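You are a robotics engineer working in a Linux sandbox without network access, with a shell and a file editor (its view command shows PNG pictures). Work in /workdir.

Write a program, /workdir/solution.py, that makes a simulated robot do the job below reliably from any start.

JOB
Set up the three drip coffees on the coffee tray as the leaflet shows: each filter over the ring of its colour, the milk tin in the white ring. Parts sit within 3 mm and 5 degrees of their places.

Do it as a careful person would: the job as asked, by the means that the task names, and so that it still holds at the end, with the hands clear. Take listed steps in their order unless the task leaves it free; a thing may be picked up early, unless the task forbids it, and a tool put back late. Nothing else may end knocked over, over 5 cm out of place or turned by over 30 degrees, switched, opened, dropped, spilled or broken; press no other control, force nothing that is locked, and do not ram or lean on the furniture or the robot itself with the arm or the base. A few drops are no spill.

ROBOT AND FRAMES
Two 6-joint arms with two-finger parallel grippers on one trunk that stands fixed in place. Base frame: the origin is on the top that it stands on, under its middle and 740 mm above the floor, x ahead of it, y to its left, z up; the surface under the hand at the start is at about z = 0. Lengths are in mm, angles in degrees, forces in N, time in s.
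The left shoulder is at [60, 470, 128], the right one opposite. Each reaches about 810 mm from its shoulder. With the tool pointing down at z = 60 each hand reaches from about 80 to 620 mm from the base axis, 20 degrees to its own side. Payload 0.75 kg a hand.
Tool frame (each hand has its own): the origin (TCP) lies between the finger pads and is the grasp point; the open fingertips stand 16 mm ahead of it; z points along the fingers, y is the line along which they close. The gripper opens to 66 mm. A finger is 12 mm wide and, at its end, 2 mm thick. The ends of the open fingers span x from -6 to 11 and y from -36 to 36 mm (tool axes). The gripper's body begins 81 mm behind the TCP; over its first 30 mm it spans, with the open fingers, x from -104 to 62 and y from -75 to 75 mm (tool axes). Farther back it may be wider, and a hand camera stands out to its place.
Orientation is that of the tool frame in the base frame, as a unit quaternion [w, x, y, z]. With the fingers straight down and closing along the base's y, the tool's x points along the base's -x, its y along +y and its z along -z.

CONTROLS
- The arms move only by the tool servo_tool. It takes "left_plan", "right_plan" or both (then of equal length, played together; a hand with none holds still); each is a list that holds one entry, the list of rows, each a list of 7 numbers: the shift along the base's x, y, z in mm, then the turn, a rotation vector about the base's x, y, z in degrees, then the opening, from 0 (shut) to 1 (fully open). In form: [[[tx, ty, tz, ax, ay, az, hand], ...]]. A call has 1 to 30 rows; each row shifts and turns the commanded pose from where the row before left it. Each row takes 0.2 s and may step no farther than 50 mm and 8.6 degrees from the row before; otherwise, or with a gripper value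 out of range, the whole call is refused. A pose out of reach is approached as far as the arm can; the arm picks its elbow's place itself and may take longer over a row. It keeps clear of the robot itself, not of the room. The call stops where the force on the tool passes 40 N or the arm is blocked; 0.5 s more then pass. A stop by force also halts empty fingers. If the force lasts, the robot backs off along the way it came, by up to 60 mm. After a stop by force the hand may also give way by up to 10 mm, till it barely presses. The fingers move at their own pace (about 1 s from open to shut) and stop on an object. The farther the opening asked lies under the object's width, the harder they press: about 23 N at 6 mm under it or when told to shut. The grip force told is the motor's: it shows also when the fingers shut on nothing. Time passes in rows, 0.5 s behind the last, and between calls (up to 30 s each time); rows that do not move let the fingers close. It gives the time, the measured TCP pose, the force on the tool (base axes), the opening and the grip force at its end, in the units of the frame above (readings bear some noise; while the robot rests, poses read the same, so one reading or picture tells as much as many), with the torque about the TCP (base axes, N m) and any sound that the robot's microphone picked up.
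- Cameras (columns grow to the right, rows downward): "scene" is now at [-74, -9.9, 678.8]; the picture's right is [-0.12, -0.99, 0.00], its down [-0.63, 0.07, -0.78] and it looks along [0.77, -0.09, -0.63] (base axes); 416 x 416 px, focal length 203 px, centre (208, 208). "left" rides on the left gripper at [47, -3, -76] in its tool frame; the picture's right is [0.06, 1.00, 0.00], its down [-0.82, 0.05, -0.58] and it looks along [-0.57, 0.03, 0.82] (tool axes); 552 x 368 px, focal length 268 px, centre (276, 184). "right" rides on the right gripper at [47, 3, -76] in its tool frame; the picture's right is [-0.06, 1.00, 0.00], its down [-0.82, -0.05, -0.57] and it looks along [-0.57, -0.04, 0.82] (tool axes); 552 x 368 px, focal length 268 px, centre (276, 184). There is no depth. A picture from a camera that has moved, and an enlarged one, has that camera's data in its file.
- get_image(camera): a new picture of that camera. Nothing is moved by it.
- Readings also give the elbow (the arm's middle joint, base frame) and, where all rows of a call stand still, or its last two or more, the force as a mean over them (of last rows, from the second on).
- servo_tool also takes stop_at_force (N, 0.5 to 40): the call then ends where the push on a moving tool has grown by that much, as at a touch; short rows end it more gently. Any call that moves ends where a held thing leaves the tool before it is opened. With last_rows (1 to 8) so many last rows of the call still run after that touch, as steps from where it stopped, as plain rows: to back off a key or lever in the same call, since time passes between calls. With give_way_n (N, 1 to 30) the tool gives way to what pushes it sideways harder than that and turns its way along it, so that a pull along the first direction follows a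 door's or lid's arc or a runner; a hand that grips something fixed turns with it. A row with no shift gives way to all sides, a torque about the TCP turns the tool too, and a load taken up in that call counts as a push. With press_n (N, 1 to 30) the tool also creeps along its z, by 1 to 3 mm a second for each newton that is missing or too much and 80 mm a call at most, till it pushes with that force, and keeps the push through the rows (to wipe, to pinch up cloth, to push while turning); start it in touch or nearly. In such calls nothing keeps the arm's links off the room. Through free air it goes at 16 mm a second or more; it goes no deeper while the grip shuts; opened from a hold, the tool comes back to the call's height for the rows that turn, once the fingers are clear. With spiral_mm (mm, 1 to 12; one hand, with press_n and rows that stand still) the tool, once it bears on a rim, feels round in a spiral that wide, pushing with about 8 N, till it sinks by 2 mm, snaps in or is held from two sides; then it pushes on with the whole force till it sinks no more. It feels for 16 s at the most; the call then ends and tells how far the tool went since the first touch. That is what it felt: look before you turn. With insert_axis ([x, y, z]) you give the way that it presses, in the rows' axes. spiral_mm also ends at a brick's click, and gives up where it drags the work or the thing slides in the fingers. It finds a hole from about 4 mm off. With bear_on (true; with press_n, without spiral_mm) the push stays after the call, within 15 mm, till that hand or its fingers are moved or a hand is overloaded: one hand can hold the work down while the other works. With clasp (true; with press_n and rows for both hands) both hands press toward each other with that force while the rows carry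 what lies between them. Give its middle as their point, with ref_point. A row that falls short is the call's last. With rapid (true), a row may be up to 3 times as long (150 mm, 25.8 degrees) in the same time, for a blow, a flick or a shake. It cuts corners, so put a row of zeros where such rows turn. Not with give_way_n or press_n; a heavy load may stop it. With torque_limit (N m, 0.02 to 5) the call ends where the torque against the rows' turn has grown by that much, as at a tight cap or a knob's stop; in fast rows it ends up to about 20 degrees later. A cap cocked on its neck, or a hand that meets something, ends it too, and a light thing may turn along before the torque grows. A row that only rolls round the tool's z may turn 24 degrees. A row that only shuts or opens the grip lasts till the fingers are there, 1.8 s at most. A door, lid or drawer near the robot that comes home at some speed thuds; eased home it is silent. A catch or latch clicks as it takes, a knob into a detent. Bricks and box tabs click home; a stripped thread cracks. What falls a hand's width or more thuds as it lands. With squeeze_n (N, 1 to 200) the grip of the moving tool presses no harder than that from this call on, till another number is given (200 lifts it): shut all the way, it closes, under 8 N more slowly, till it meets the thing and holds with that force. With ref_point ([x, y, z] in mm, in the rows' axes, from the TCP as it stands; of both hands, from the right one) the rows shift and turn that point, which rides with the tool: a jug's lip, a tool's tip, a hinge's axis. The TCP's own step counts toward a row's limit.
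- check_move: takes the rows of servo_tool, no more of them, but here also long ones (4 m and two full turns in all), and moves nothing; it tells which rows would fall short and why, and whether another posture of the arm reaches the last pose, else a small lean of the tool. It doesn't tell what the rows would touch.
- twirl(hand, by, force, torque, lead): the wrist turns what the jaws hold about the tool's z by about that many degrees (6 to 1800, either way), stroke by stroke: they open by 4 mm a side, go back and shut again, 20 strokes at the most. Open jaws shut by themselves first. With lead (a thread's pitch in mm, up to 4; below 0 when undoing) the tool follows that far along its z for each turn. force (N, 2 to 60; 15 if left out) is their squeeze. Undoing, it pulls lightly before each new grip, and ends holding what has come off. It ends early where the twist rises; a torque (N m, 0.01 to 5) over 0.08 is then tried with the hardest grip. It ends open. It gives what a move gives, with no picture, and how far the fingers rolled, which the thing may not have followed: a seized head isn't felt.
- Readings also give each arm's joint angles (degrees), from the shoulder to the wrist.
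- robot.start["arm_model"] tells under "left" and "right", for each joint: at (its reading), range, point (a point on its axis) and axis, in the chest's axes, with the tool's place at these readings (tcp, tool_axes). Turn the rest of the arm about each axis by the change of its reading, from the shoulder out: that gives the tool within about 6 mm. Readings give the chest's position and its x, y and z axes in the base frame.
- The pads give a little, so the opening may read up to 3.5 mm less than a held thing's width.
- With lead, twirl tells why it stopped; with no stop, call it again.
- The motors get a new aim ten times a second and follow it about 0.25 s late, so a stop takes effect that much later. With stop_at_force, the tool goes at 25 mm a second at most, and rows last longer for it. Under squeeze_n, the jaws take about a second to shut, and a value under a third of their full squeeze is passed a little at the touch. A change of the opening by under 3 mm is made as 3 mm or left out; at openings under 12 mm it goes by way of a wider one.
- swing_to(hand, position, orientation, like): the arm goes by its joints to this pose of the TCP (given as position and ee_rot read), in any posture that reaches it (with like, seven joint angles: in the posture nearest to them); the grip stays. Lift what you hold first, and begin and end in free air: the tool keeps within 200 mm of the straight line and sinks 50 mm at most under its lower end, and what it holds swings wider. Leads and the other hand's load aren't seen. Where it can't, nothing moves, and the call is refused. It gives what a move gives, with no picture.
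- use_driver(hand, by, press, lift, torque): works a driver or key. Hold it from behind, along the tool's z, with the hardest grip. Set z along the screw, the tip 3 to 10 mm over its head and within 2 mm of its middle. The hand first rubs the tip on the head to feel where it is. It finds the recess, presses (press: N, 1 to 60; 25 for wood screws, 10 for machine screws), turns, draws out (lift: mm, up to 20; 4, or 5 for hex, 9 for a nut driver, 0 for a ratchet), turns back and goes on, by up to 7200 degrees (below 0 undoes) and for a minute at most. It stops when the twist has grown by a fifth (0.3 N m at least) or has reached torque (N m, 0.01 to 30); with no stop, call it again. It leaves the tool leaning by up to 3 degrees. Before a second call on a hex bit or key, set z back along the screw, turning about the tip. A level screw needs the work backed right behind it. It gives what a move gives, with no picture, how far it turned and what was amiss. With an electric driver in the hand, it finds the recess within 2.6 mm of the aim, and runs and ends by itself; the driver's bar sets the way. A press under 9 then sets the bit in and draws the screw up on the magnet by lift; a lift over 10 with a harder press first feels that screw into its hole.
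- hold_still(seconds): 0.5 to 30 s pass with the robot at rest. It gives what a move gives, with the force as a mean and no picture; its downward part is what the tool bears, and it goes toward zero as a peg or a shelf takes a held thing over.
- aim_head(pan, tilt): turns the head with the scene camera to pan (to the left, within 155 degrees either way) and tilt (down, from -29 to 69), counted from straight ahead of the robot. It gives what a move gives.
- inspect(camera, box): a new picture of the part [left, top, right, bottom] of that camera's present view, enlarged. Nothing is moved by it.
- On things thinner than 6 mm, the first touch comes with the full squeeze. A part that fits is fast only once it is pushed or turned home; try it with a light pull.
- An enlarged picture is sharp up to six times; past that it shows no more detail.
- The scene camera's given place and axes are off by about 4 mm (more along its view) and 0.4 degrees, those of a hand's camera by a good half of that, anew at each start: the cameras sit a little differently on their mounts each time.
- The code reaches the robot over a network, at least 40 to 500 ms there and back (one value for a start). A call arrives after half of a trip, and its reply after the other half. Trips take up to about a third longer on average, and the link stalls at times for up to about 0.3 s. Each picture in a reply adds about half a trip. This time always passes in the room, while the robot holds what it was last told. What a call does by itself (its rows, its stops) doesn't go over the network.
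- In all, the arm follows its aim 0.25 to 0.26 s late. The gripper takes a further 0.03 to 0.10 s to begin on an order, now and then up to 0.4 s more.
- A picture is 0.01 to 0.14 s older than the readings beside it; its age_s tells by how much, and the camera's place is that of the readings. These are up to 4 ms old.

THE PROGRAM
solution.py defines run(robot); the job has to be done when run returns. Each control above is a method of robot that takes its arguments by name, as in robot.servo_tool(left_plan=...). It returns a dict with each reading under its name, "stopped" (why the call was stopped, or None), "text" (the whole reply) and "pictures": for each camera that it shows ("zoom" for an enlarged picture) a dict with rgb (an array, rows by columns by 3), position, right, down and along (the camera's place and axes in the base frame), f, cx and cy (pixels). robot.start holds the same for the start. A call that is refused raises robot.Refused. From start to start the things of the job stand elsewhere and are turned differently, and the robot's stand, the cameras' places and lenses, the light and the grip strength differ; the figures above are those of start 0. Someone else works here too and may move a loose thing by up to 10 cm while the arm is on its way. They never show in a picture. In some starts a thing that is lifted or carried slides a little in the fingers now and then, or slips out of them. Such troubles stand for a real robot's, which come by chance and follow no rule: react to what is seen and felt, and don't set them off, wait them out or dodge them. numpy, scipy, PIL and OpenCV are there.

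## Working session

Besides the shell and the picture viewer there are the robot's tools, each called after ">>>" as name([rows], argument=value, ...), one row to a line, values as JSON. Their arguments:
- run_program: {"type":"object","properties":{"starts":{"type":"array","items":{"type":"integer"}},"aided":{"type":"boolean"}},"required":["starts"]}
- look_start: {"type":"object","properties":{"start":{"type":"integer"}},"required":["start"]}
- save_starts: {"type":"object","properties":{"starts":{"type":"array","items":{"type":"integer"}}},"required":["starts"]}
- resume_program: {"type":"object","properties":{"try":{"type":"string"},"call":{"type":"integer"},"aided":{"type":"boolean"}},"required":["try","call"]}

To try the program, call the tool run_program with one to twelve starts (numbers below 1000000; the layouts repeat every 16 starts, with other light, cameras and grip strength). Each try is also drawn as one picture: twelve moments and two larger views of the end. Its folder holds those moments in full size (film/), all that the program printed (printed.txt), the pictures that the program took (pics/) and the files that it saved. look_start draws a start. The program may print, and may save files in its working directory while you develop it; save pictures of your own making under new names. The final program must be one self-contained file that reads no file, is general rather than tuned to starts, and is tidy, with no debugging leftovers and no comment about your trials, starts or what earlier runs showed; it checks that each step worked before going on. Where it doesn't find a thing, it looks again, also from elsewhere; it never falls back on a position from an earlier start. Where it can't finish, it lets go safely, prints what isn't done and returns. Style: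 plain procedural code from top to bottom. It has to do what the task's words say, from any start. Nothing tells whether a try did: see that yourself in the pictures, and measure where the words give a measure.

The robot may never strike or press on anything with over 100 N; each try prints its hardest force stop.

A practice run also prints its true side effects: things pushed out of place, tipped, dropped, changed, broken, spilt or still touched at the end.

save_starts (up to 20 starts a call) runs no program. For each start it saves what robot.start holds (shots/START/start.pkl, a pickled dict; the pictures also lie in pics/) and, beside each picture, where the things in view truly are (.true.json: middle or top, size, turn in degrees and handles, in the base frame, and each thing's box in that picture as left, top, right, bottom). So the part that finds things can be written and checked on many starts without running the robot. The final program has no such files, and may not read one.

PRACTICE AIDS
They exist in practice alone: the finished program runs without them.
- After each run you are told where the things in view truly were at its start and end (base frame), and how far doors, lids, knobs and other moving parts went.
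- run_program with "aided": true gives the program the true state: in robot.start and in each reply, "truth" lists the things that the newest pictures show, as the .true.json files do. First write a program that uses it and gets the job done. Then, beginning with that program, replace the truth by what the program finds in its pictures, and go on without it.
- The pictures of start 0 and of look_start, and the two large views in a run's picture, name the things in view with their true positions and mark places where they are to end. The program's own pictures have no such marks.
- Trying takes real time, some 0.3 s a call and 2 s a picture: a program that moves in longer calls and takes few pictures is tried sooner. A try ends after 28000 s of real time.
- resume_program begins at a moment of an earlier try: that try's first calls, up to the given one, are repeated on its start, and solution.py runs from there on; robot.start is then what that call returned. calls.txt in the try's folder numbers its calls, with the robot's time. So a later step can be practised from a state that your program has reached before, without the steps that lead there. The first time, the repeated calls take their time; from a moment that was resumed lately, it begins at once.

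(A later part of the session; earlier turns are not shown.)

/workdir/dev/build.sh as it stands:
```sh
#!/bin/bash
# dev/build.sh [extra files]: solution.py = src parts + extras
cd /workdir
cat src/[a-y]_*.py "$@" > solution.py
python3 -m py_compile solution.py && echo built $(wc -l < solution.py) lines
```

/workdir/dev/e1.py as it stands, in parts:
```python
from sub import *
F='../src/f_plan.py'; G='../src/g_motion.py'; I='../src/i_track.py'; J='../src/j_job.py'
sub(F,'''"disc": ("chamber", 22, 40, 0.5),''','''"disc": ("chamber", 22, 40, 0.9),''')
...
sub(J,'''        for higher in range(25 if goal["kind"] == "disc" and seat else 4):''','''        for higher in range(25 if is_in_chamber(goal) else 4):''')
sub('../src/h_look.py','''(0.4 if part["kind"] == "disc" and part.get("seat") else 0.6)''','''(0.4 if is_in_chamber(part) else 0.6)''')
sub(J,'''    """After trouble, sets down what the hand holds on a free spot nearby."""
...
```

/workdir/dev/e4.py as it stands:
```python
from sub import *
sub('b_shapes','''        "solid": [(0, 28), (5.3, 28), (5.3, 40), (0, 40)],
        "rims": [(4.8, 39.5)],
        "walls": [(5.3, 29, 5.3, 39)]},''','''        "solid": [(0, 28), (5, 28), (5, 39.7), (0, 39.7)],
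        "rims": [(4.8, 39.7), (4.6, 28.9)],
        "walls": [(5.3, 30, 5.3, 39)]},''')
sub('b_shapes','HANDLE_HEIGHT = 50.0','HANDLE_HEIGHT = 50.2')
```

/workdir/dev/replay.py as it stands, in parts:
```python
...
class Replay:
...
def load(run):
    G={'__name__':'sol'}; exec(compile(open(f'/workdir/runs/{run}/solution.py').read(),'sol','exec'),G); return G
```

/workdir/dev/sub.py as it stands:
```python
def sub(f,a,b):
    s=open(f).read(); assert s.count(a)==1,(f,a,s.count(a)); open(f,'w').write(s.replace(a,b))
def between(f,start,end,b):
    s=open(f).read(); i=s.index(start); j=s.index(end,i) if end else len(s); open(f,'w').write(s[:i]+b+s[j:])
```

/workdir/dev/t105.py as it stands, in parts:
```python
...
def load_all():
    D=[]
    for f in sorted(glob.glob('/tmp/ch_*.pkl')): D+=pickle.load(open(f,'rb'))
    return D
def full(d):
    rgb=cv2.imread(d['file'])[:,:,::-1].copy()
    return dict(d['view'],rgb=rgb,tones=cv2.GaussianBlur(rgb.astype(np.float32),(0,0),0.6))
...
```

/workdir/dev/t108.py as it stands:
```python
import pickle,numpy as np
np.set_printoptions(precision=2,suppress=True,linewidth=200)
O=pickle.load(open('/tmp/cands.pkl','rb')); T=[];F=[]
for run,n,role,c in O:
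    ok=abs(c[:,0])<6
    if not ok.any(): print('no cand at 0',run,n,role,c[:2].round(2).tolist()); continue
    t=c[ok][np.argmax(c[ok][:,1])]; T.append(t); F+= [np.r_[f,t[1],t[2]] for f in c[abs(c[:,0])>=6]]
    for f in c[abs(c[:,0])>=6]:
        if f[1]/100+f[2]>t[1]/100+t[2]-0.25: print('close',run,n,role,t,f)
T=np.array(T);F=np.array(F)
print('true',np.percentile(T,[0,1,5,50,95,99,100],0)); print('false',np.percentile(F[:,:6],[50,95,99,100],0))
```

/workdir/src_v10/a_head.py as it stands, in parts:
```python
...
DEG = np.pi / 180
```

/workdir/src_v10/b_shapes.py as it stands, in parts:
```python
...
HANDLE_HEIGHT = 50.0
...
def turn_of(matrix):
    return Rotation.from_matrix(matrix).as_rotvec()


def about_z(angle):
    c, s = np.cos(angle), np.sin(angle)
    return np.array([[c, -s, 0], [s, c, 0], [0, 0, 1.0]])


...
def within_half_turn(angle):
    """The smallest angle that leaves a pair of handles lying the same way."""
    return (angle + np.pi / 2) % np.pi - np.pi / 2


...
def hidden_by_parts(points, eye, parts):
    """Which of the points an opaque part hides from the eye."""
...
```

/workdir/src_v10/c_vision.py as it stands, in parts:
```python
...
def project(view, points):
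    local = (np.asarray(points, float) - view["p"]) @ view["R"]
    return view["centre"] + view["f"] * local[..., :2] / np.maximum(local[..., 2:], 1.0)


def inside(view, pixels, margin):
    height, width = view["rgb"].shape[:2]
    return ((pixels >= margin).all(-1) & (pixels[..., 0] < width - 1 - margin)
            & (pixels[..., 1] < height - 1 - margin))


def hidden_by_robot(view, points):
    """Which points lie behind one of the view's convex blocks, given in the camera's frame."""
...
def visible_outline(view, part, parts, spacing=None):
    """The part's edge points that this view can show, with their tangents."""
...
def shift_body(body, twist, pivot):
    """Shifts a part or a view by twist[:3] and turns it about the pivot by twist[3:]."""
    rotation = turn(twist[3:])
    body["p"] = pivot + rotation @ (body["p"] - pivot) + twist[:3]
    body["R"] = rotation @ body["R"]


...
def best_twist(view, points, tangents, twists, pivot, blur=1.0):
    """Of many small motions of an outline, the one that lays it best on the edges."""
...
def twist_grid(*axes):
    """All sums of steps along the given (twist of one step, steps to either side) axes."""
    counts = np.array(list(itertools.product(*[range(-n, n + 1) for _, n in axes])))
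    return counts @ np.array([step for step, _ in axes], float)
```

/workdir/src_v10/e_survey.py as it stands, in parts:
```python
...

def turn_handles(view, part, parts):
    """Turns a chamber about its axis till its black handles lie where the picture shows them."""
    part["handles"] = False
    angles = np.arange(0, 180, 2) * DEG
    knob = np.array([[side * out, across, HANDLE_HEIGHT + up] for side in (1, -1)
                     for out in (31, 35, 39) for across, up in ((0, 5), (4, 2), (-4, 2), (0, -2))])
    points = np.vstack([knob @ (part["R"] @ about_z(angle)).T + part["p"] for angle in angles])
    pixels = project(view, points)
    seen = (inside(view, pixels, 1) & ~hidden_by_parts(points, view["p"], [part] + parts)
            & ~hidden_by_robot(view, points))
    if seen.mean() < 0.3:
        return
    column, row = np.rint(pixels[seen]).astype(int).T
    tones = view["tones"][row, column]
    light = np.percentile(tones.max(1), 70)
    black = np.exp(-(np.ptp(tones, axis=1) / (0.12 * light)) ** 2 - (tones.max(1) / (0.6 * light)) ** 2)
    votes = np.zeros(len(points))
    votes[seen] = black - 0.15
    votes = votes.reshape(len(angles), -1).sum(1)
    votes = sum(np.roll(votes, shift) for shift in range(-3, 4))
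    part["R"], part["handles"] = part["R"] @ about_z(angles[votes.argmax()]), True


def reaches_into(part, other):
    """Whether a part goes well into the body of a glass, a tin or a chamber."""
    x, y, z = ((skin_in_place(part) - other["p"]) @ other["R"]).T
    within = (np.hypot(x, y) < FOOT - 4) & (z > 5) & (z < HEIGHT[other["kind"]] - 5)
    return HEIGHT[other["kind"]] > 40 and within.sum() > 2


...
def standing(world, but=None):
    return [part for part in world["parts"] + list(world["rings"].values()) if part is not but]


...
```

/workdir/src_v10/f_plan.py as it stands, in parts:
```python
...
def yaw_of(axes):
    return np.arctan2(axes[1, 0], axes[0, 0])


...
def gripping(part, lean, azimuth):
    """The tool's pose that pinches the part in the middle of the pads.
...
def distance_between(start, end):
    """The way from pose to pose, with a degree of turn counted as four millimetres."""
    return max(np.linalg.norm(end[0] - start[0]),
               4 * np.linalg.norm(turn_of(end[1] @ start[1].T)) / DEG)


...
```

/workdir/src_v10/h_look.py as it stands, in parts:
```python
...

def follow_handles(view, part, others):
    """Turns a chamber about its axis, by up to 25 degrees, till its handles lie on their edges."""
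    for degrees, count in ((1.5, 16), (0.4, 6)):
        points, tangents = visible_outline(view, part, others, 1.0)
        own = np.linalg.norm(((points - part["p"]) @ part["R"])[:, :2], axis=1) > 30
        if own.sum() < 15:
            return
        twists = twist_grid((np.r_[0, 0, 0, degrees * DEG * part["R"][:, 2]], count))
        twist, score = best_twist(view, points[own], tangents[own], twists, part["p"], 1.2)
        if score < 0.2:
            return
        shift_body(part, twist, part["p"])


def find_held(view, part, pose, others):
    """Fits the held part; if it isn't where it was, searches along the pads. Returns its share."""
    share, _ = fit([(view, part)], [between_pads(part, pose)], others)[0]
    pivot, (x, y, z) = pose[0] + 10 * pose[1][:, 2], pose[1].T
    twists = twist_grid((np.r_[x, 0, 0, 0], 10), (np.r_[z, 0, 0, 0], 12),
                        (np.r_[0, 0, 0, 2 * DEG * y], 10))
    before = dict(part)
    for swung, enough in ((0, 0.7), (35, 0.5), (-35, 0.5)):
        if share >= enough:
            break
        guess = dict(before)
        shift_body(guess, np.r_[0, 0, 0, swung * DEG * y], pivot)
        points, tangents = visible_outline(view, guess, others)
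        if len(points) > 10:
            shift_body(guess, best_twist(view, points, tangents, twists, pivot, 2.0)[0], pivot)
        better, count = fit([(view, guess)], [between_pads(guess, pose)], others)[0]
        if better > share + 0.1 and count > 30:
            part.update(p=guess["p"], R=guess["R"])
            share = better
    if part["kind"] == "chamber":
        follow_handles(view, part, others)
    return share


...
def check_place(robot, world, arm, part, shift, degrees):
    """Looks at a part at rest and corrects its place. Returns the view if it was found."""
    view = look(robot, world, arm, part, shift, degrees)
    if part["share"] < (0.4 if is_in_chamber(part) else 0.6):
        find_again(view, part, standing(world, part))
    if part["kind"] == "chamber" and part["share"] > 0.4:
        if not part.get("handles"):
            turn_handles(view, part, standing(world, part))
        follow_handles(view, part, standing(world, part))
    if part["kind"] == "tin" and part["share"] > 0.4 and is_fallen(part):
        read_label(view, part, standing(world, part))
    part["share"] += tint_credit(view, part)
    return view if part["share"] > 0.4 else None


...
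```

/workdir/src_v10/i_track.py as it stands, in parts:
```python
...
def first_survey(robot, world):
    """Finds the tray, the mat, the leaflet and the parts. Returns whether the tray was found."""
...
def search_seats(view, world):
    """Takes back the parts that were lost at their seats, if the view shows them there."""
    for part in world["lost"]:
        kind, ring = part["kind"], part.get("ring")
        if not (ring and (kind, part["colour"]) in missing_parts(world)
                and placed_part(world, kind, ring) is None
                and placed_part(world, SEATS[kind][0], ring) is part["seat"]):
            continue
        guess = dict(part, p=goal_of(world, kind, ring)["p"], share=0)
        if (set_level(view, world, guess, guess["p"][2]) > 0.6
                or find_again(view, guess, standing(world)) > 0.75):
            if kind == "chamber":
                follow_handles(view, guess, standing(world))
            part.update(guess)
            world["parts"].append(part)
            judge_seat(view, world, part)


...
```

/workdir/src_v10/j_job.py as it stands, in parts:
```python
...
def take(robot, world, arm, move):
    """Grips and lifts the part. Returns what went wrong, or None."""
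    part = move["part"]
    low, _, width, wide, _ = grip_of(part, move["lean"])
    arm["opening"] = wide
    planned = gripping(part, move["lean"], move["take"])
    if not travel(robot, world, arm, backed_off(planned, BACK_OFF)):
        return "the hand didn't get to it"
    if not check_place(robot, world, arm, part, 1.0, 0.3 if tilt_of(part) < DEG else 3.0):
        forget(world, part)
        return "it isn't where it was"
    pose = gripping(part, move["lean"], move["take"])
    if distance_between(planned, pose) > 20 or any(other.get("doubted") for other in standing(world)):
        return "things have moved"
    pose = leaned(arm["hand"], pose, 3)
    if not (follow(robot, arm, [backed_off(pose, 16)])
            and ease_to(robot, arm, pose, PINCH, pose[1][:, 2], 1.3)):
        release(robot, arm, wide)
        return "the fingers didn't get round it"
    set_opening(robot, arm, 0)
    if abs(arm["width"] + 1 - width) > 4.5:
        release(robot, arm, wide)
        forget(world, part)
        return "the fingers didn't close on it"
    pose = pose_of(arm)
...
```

```bash
cd /workdir/dev; sed -i "s#sub('b_shapes'#sub('../src/b_shapes.py'#" e4.py; python e4.py && grep -n -A3 '"handle": {' ../src/b_shapes.py && OMP_NUM_THREADS=1 python t107.py && python t108.py
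```

```text
37:    "handle": {
38-        "solid": [(0, 28), (5, 28), (5, 39.7), (0, 39.7)],
39-        "rims": [(4.8, 39.7), (4.6, 28.9)],
40-        "walls": [(5.3, 30, 5.3, 39)]},
close 025_start138 306 watched [ 0.   38.39  0.28 73.    0.61 15.  ] [82.8  40.03  0.09 79.    0.44 22.  ]
close 025_start138 314 held [ 0.   44.49  0.33 59.    0.88 12.  ] [-81.6   37.89   0.2   60.     0.7   12.  ]
no cand at 0 026_start141 56 held [[9.4, 53.54, 0.27, 59.0, 0.9, 12.0], [-36.4, -1.65, 0.07, 34.0, 0.0, 0.0]]
no cand at 0 026_start141 60 held [[8.6, 42.06, 0.26, 59.0, 0.58, 12.0], [-26.4, -1.36, 0.15, 33.0, 0.0, 0.0]]
no cand at 0 026_start145 484 held [[-7.4, 45.08, 0.25, 59.0, 0.76, 12.0], [9.8, 34.62, 0.23, 60.0, 0.59, 12.0]]
no cand at 0 028_start137 341 held [[-14.0, 62.8, 0.36, 59.0, 0.97, 12.0], [-67.6, 1.37, 0.08, 33.0, 0.34, 3.0]]
no cand at 0 028_start137 345 held [[-13.6, 50.92, 0.29, 59.0, 0.81, 12.0], [-58.4, -0.98, 0.1, 35.0, 0.0, 0.0]]
no cand at 0 028_start137 351 held [[-14.8, 50.74, 0.24, 59.0, 0.8, 12.0], [-57.2, -1.09, 0.08, 31.0, 0.0, 0.0]]
no cand at 0 028_start152 302 held [[-15.6, 40.67, 0.35, 59.0, 0.85, 12.0], [54.0, -1.0, 0.13, 32.0, 0.0, 0.0]]
no cand at 0 028_start152 305 held [[-16.0, 44.2, 0.38, 59.0, 0.87, 12.0], [-81.2, 1.11, 0.1, 59.0, 0.1, 12.0]]
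no cand at 0 028_start152 311 held [[-15.4, 42.28, 0.4, 59.0, 0.85, 12.0], [-69.6, -0.86, 0.1, 59.0, 0.09, 12.0]]
no cand at 0 028_start156 279 held [[7.0, 47.0, 0.25, 60.0, 0.58, 12.0], [-29.0, -2.89, 0.16, 38.0, 0.0, 1.0]]
no cand at 0 028_start157 54 held [[8.6, 53.62, 0.28, 59.0, 0.91, 12.0], [-33.0, -3.72, 0.09, 38.0, 0.0, 2.0]]
no cand at 0 031_start109 60 held [[-7.0, 41.41, 0.29, 59.0, 0.6, 12.0], [-54.8, -0.15, 0.12, 20.0, 0.0, 0.0]]
no cand at 0 032_start105 505 held [[-14.8, 63.85, 0.35, 59.0, 0.98, 12.0], [-62.6, -0.05, 0.16, 28.0, 0.0, 0.0]]
no cand at 0 032_start105 509 held [[-14.4, 51.18, 0.27, 59.0, 0.75, 12.0], [-52.0, -0.13, 0.1, 20.0, 0.0, 0.0]]
no cand at 0 032_start105 512 held [[-14.6, 51.46, 0.25, 59.0, 0.74, 12.0], [-68.4, -0.12, -0.0, 21.0, 0.0, 0.0]]
no cand at 0 038_start186 40 held [[-8.6, 47.11, 0.26, 59.0, 0.64, 12.0], [-50.4, -1.82, 0.08, 36.0, 0.0, 0.0]]
no cand at 0 038_start186 341 watched [[-67.6, 28.3, 0.26, 75.0, 0.48, 16.0], [-78.6, 8.39, 0.06, 79.0, 0.16, 18.0]]
no cand at 0 038_start186 349 held [[-63.0, 34.48, 0.27, 65.0, 0.59, 13.0], [45.2, 0.51, 0.11, 29.0, 0.23, 6.0]]
close 038_start186 352 held [-0.   -7.74  0.07 63.    0.03 13.  ] [-62.4   48.5    0.33  63.     0.85  13.  ]
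close 038_start186 352 held [-0.   -7.74  0.07 63.    0.03 13.  ] [56.2   1.07  0.11 19.    0.    0.  ]
no cand at 0 038_start186 358 held [[-61.0, 47.42, 0.35, 62.0, 0.84, 13.0], [56.0, 0.0, 0.06, 21.0, 0.0, 0.0]]
no cand at 0 038_start186 361 watched [[-60.4, 40.03, 0.34, 74.0, 0.61, 15.0], [33.8, -9.33, 0.12, 84.0, 0.08, 18.0]]
close 038_start187 362 held [-3.   -0.52  0.17 30.    0.    2.  ] [26.6  44.29  0.3  59.    0.65 12.  ]
close 038_start187 362 held [-3.   -0.52  0.17 30.    0.    2.  ] [-36.4  -12.05   0.1   55.     0.    12.  ]
no cand at 0 038_start188 326 held [[7.6, 49.46, 0.31, 59.0, 0.85, 12.0], [-25.6, -0.18, 0.07, 23.0, 0.0, 0.0]]
true [[-5.4  -7.74  0.07 30.    0.    2.  ]
 [-2.51 22.66  0.24 51.    0.38 12.  ]
 [-1.   33.15  0.28 57.    0.52 12.  ]
 [ 0.   45.59  0.37 63.    0.76 13.  ]
 [ 0.4  62.5   0.44 85.    0.94 19.  ]
 [ 1.4  65.98  0.48 87.    0.97 19.  ]
 [ 5.4  74.33  0.51 88.    0.98 19.  ]]
false [[25.8  -5.17  0.09 60.    0.05 12.  ]
 [85.2  14.45  0.18 87.    0.31 22.  ]
 [89.   33.2   0.24 89.    0.49 24.  ]
 [90.   56.12  0.36 92.    0.85 24.  ]]
```

```bash
cd /workdir/dev; cat > e5.py <<'E'
from sub import *
between('../src/e_survey.py','def turn_handles(','def reaches_into(','''def black_votes(view, part, parts, angles):
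    """For each turn of a chamber about its axis, how black the picture is where its handles would be."""
    knob = np.array([[side * out, across, HANDLE_HEIGHT + up] for side in (1, -1)
                     for out in (31, 35, 39) for across, up in ((0, 5), (4, 2), (-4, 2), (0, -2))])
    points = np.vstack([knob @ (part["R"] @ about_z(angle)).T + part["p"] for angle in angles])
    pixels = project(view, points)
    seen = (inside(view, pixels, 1) & ~hidden_by_robot(view, points)
            & ~hidden_by_parts(points, view["p"], [dict(part, handles=False)] + parts))
    if seen.mean() < 0.3:
        return None
    column, row = np.rint(pixels[seen]).astype(int).T
    tones = view["tones"][row, column]
    light = np.percentile(tones.max(1), 70)
    black = np.exp(-(np.ptp(tones, axis=1) / (0.12 * light)) ** 2 - (tones.max(1) / (0.6 * light)) ** 2)
    votes = np.zeros(len(points))
    votes[seen] = black - 0.15
    votes = votes.reshape(len(angles), -1).sum(1)
    return sum(np.roll(votes, shift) for shift in range(-3, 4))


def fit_handles(view, part, parts):
    """Turns a chamber a little, till its handles lie on edges. Returns how well they do."""
    for degrees, count in ((1.0, 8), (0.4, 5)):
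        points, tangents = visible_outline(view, part, parts, 1.0)
        own = np.linalg.norm(((points - part["p"]) @ part["R"])[:, :2], axis=1) > 28.7
        if own.sum() < 15:
            return 0
        twists = twist_grid((np.r_[0, 0, 0, degrees * DEG * part["R"][:, 2]], count))
        twist, score = best_twist(view, points[own], tangents[own], twists, part["p"], 1.2)
        if score < 0.15:
            break
        shift_body(part, twist, part["p"])
    return score


def turn_handles(view, part, parts):
    """Turns a chamber about its axis till its handles lie on black patches with clear edges."""
    angles = np.arange(-90, 90, 2) * DEG
    if part["kind"] != "chamber" or (votes := black_votes(view, part, parts, angles)) is None:
        return
    peaks = np.flatnonzero((votes >= np.roll(votes, 1)) & (votes > np.roll(votes, -1)))
    merits = {peak: votes[peak] / 100 for peak in peaks[np.argsort(-votes[peaks])[:3]]}
    if part.get("handles"):
        merits[len(angles) // 2] = votes[len(angles) // 2] / 100 + 0.12
    guesses = {k: dict(part, R=part["R"] @ about_z(angles[k]), handles=True) for k in merits}
    best = max(merits, key=lambda k: merits[k] + fit_handles(view, guesses[k], parts), default=None)
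    part.update(guesses.get(best, {}))


''')
sub('../src/e_survey.py','''        if part["kind"] == "chamber":
            turn_handles(view, part, standing(world, part))
''','''        turn_handles(view, part, standing(world, part))
''')
between('../src/h_look.py','def follow_handles(','def find_held(','')
sub('../src/h_look.py','''    if part["kind"] == "chamber":
        follow_handles(view, part, others)
    return share''','''    if share > 0.4:
        turn_handles(view, part, others)
    return share''')
sub('../src/h_look.py','''    if part["kind"] == "chamber" and part["share"] > 0.4:
        if not part.get("handles"):
            turn_handles(view, part, standing(world, part))
        follow_handles(view, part, standing(world, part))
''','''    if part["share"] > 0.4:
        turn_handles(view, part, standing(world, part))
''')
sub('../src/i_track.py','''            if kind == "chamber":
                follow_handles(view, guess, standing(world))
''','''            turn_handles(view, guess, standing(world))
''')
E
python e5.py; cat > t111.py <<'E'
from t105 import *
import importlib.util
old={}; 
for f in sorted(glob.glob('/workdir/src_v10/[a-h]_*.py')): exec(open(f).read(),old)
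def rel(a,b): return within_half_turn(yaw_of(a['R'].T@b['R']))/DEG
D=[d for d in load_all() if d['part']['share']>0.4][int(sys.argv[1])::1]
D=[d for d in D if hash(d['run'][-2:].__len__())>=0 and int(d['run'].split('start')[1])%2==int(sys.argv[2])]
out=[]; rng=np.random.default_rng(0)
for d in D:
    v=full(d); o=dict(d['part'],handles=True)
    if d['role']=='watched': old['follow_handles'](v,o,d['others'])
    a=dict(d['part'],handles=True); turn_handles(v,a,d['others'])
    b=dict(d['part'],handles=True); b['R']=b['R']@about_z(rng.uniform(-1.5,1.5)); turn_handles(v,b,d['others'])
    out.append((d['run'],d['n'],d['role'],d['placed'],yaw_of(o['R'])/DEG,rel(o,a),rel(o,b)))
pickle.dump(out,open('/tmp/new%s.pkl'%sys.argv[2],'wb'))
E
export OMP_NUM_THREADS=1; time (python t111.py 0 0 & python t111.py 0 1; wait)
cat > t112.py <<'E'
import pickle,numpy as np
np.set_printoptions(precision=2,suppress=True,linewidth=200)
O=sorted(pickle.load(open('/tmp/new0.pkl','rb'))+pickle.load(open('/tmp/new1.pkl','rb')))
w=lambda a:(a+90)%180-90
for role,placed in (('watched',False),('held',False),('watched',True)):
    R=[o for o in O if o[2]==role and o[3]==placed]; a=np.array([o[5:] for o in R])
    print(role,placed,len(R),'new-old',np.percentile(abs(a[:,0]),[50,90,99]),'random start - new',np.percentile(abs(w(a[:,1]-a[:,0])),[50,90,99,100]))
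    for o in R:
        if role=='watched' and abs(o[5])>2.5 or abs(w(o[6]-o[5]))>10: print('    ',o[0],o[1],'new %.1f rand %.1f'%o[5:])
E=[]
for p,q in zip(O,O[1:]):
    if p[0]==q[0] and p[2]=='held' and q[3] and q[1]-p[1]<7: E.append((w(p[4]-q[4]-q[5]),w(p[4]+p[5]-q[4]-q[5])))
E=np.array(E); print(len(E),'held vs after release: old',np.percentile(abs(E[:,0]),[50,80,90,95,99]),(abs(E[:,0])>3).sum(),'new',np.percentile(abs(E[:,1]),[50,80,90,95,99]),(abs(E[:,1])>3).sum())
E
python t112.py
```

```text
watched False 247 new-old [0.4  0.8  1.71] random start - new [0.15 0.44 0.79 0.91]
     038_start186 341 new -67.6 rand -67.5
held False 624 new-old [ 0.4   1.   15.26] random start - new [0.13 0.43 0.98 1.36]
watched True 195 new-old [0.4  0.8  1.24] random start - new [0.14 0.45 1.05 1.29]
     038_start186 361 new -60.4 rand -60.1
179 held vs after release: old [ 0.48  0.95  1.67  2.5  14.68] 8 new [0.41 0.71 0.95 1.19 1.67] 0
real	1m5.005s
user	1m57.781s
sys	0m6.059s
```

```bash
cd /workdir/dev; cat > e6.py <<'E'
from sub import *
sub('../src/j_job.py','''    planned = gripping(part, move["lean"], move["take"])
''','''    planned, planned_axes = gripping(part, move["lean"], move["take"]), part["R"]
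''')
sub('../src/j_job.py','''    if distance_between(planned, pose) > 20 or any(other.get("doubted") for other in standing(world)):
        return "things have moved"
''','''    if distance_between(planned, pose) > 20 or any(other.get("doubted") for other in standing(world)):
        return "things have moved"
    if part["kind"] == "chamber" and np.linalg.norm(turn_of(part["R"] @ planned_axes.T)) > 12 * DEG:
        return "it is turned otherwise than it seemed"
''')
E
python e6.py
cat > t113.py <<'E'
# first survey with the present src against the first close look at each chamber
from lib import *
from replay import *
import t105
for run in sys.argv[1:]:
    R=Replay(run); R.n=[i for i,l in enumerate(R.L) if l[0]=='aim_head'][0]-1
    world={'parts':[],'lost':[]}; first_survey(R,world); oldw=R.S[min(k for k in R.S if isinstance(k,int))][0]
    D=pickle.load(open(f'/tmp/ch_{run}.pkl','rb')); t=run+' n%d'%len(world['parts'])
    for p in world['parts']:
        if p['kind']!='chamber': continue
        d=[d for d in D if d['part']['colour']==p['colour'] and d['role']=='watched'][0]; q=dict(d['part']); turn_handles(t105.full(d),q,d['others'])
        o=[x for x in oldw['parts'] if x['kind']=='chamber' and x['colour']==p['colour']][0]
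        t+='  | new %.0f old %.0f'%tuple(within_half_turn(yaw_of(x['R'])-yaw_of(q['R']))/DEG for x in (p,o))+('' if np.linalg.norm(p['p']-q['p'])<25 else ' (moved)')
    print(t,flush=True)
E
export OMP_NUM_THREADS=1; runs=$(ls ../runs | grep -E "^(028|038)_"); time (echo $runs | tr ' ' '\n' | xargs -P2 -n12 python t113.py)
```

```text
028_start137 n16  | new 0 old 0  | new -1 old -1  | new -1 old -0
038_start185 n16  | new 0 old -0  | new -1 old -1  | new -0 old -0
038_start186 n16  | new 1 old 1 (moved)  | new -0 old 0  | new 0 old -0
028_start143 n16  | new -0 old 0  | new -1 old 1  | new 0 old 0
038_start187 n16  | new 0 old 0  | new -1 old -1  | new 0 old 1
028_start151 n16  | new 0 old 0  | new -0 old -0  | new 0 old 0
038_start188 n16  | new 0 old 1  | new -0 old -0  | new 0 old 0
028_start152 n16  | new -0 old -0  | new 0 old -0  | new 0 old 0
038_start189 n16  | new -2 old -2  | new 0 old 0  | new -0 old -0
028_start153 n16  | new 0 old 0  | new 0 old 0  | new -0 old -0
038_start190 n16  | new 1 old 1  | new 1 old 1  | new 0 old -0
028_start154 n16  | new -0 old -0  | new -0 old -0  | new 0 old 0
038_start191 n16  | new 0 old 0  | new 1 old 1  | new 0 old 1
028_start155 n16  | new -0 old -0  | new 0 old 1  | new -0 old -0
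038_start192 n16  | new -0 old -1  | new 0 old -0  | new -0 old -0
028_start156 n16  | new 0 old 0  | new 0 old -1  | new 1 old 0
038_start193 n16  | new 0 old 0  | new -0 old -0  | new 0 old 0
028_start157 n16  | new -0 old -0  | new 0 old 0  | new -1 old -1
038_start194 n16  | new -1 old -1  | new -0 old -0  | new 1 old 1
028_start158 n16  | new 0 old 0  | new 0 old 0  | new 1 old 1
038_start195 n16  | new -0 old -0  | new -0 old -1  | new 0 old -0
028_start159 n16  | new -0 old -0  | new -1 old -0  | new 0 old 1
038_start196 n16  | new -1 old -1  | new 0 old 0  | new 0 old -0
028_start160 n16  | new 0 old 0  | new -0 old 0  | new -0 old -0
real	1m54.169s
user	3m37.360s
sys	0m3.729s
```

```bash
cd /workdir; dev/build.sh; python dev/lint.py 105; rm -rf src_v11; cp -r src src_v11; dev/build.sh dev/x_log.py; python -c "import ast;ast.parse(open('solution.py').read())"; grep -n "follow_handles" solution.py; cat dev/ev.sh
```

```text
built 2603 lines
unused run
dups []
shadows turn_handles {'guesses'}
no docstring ['note_reading']
built 2674 lines
#!/bin/bash
# events of runs, with the move that they belong to
for r in "$@"; do echo "== $r"; awk '/ MOVE /{m=$0; next} /^ *[0-9]+ [A-Z][A-Z]/{if(m!=""&&$2!="END"&&!($2=="FOUND"&&$4=="least")){print m; m=""} print}' /workdir/runs/$r/notes.txt | cut -c1-220; done
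```

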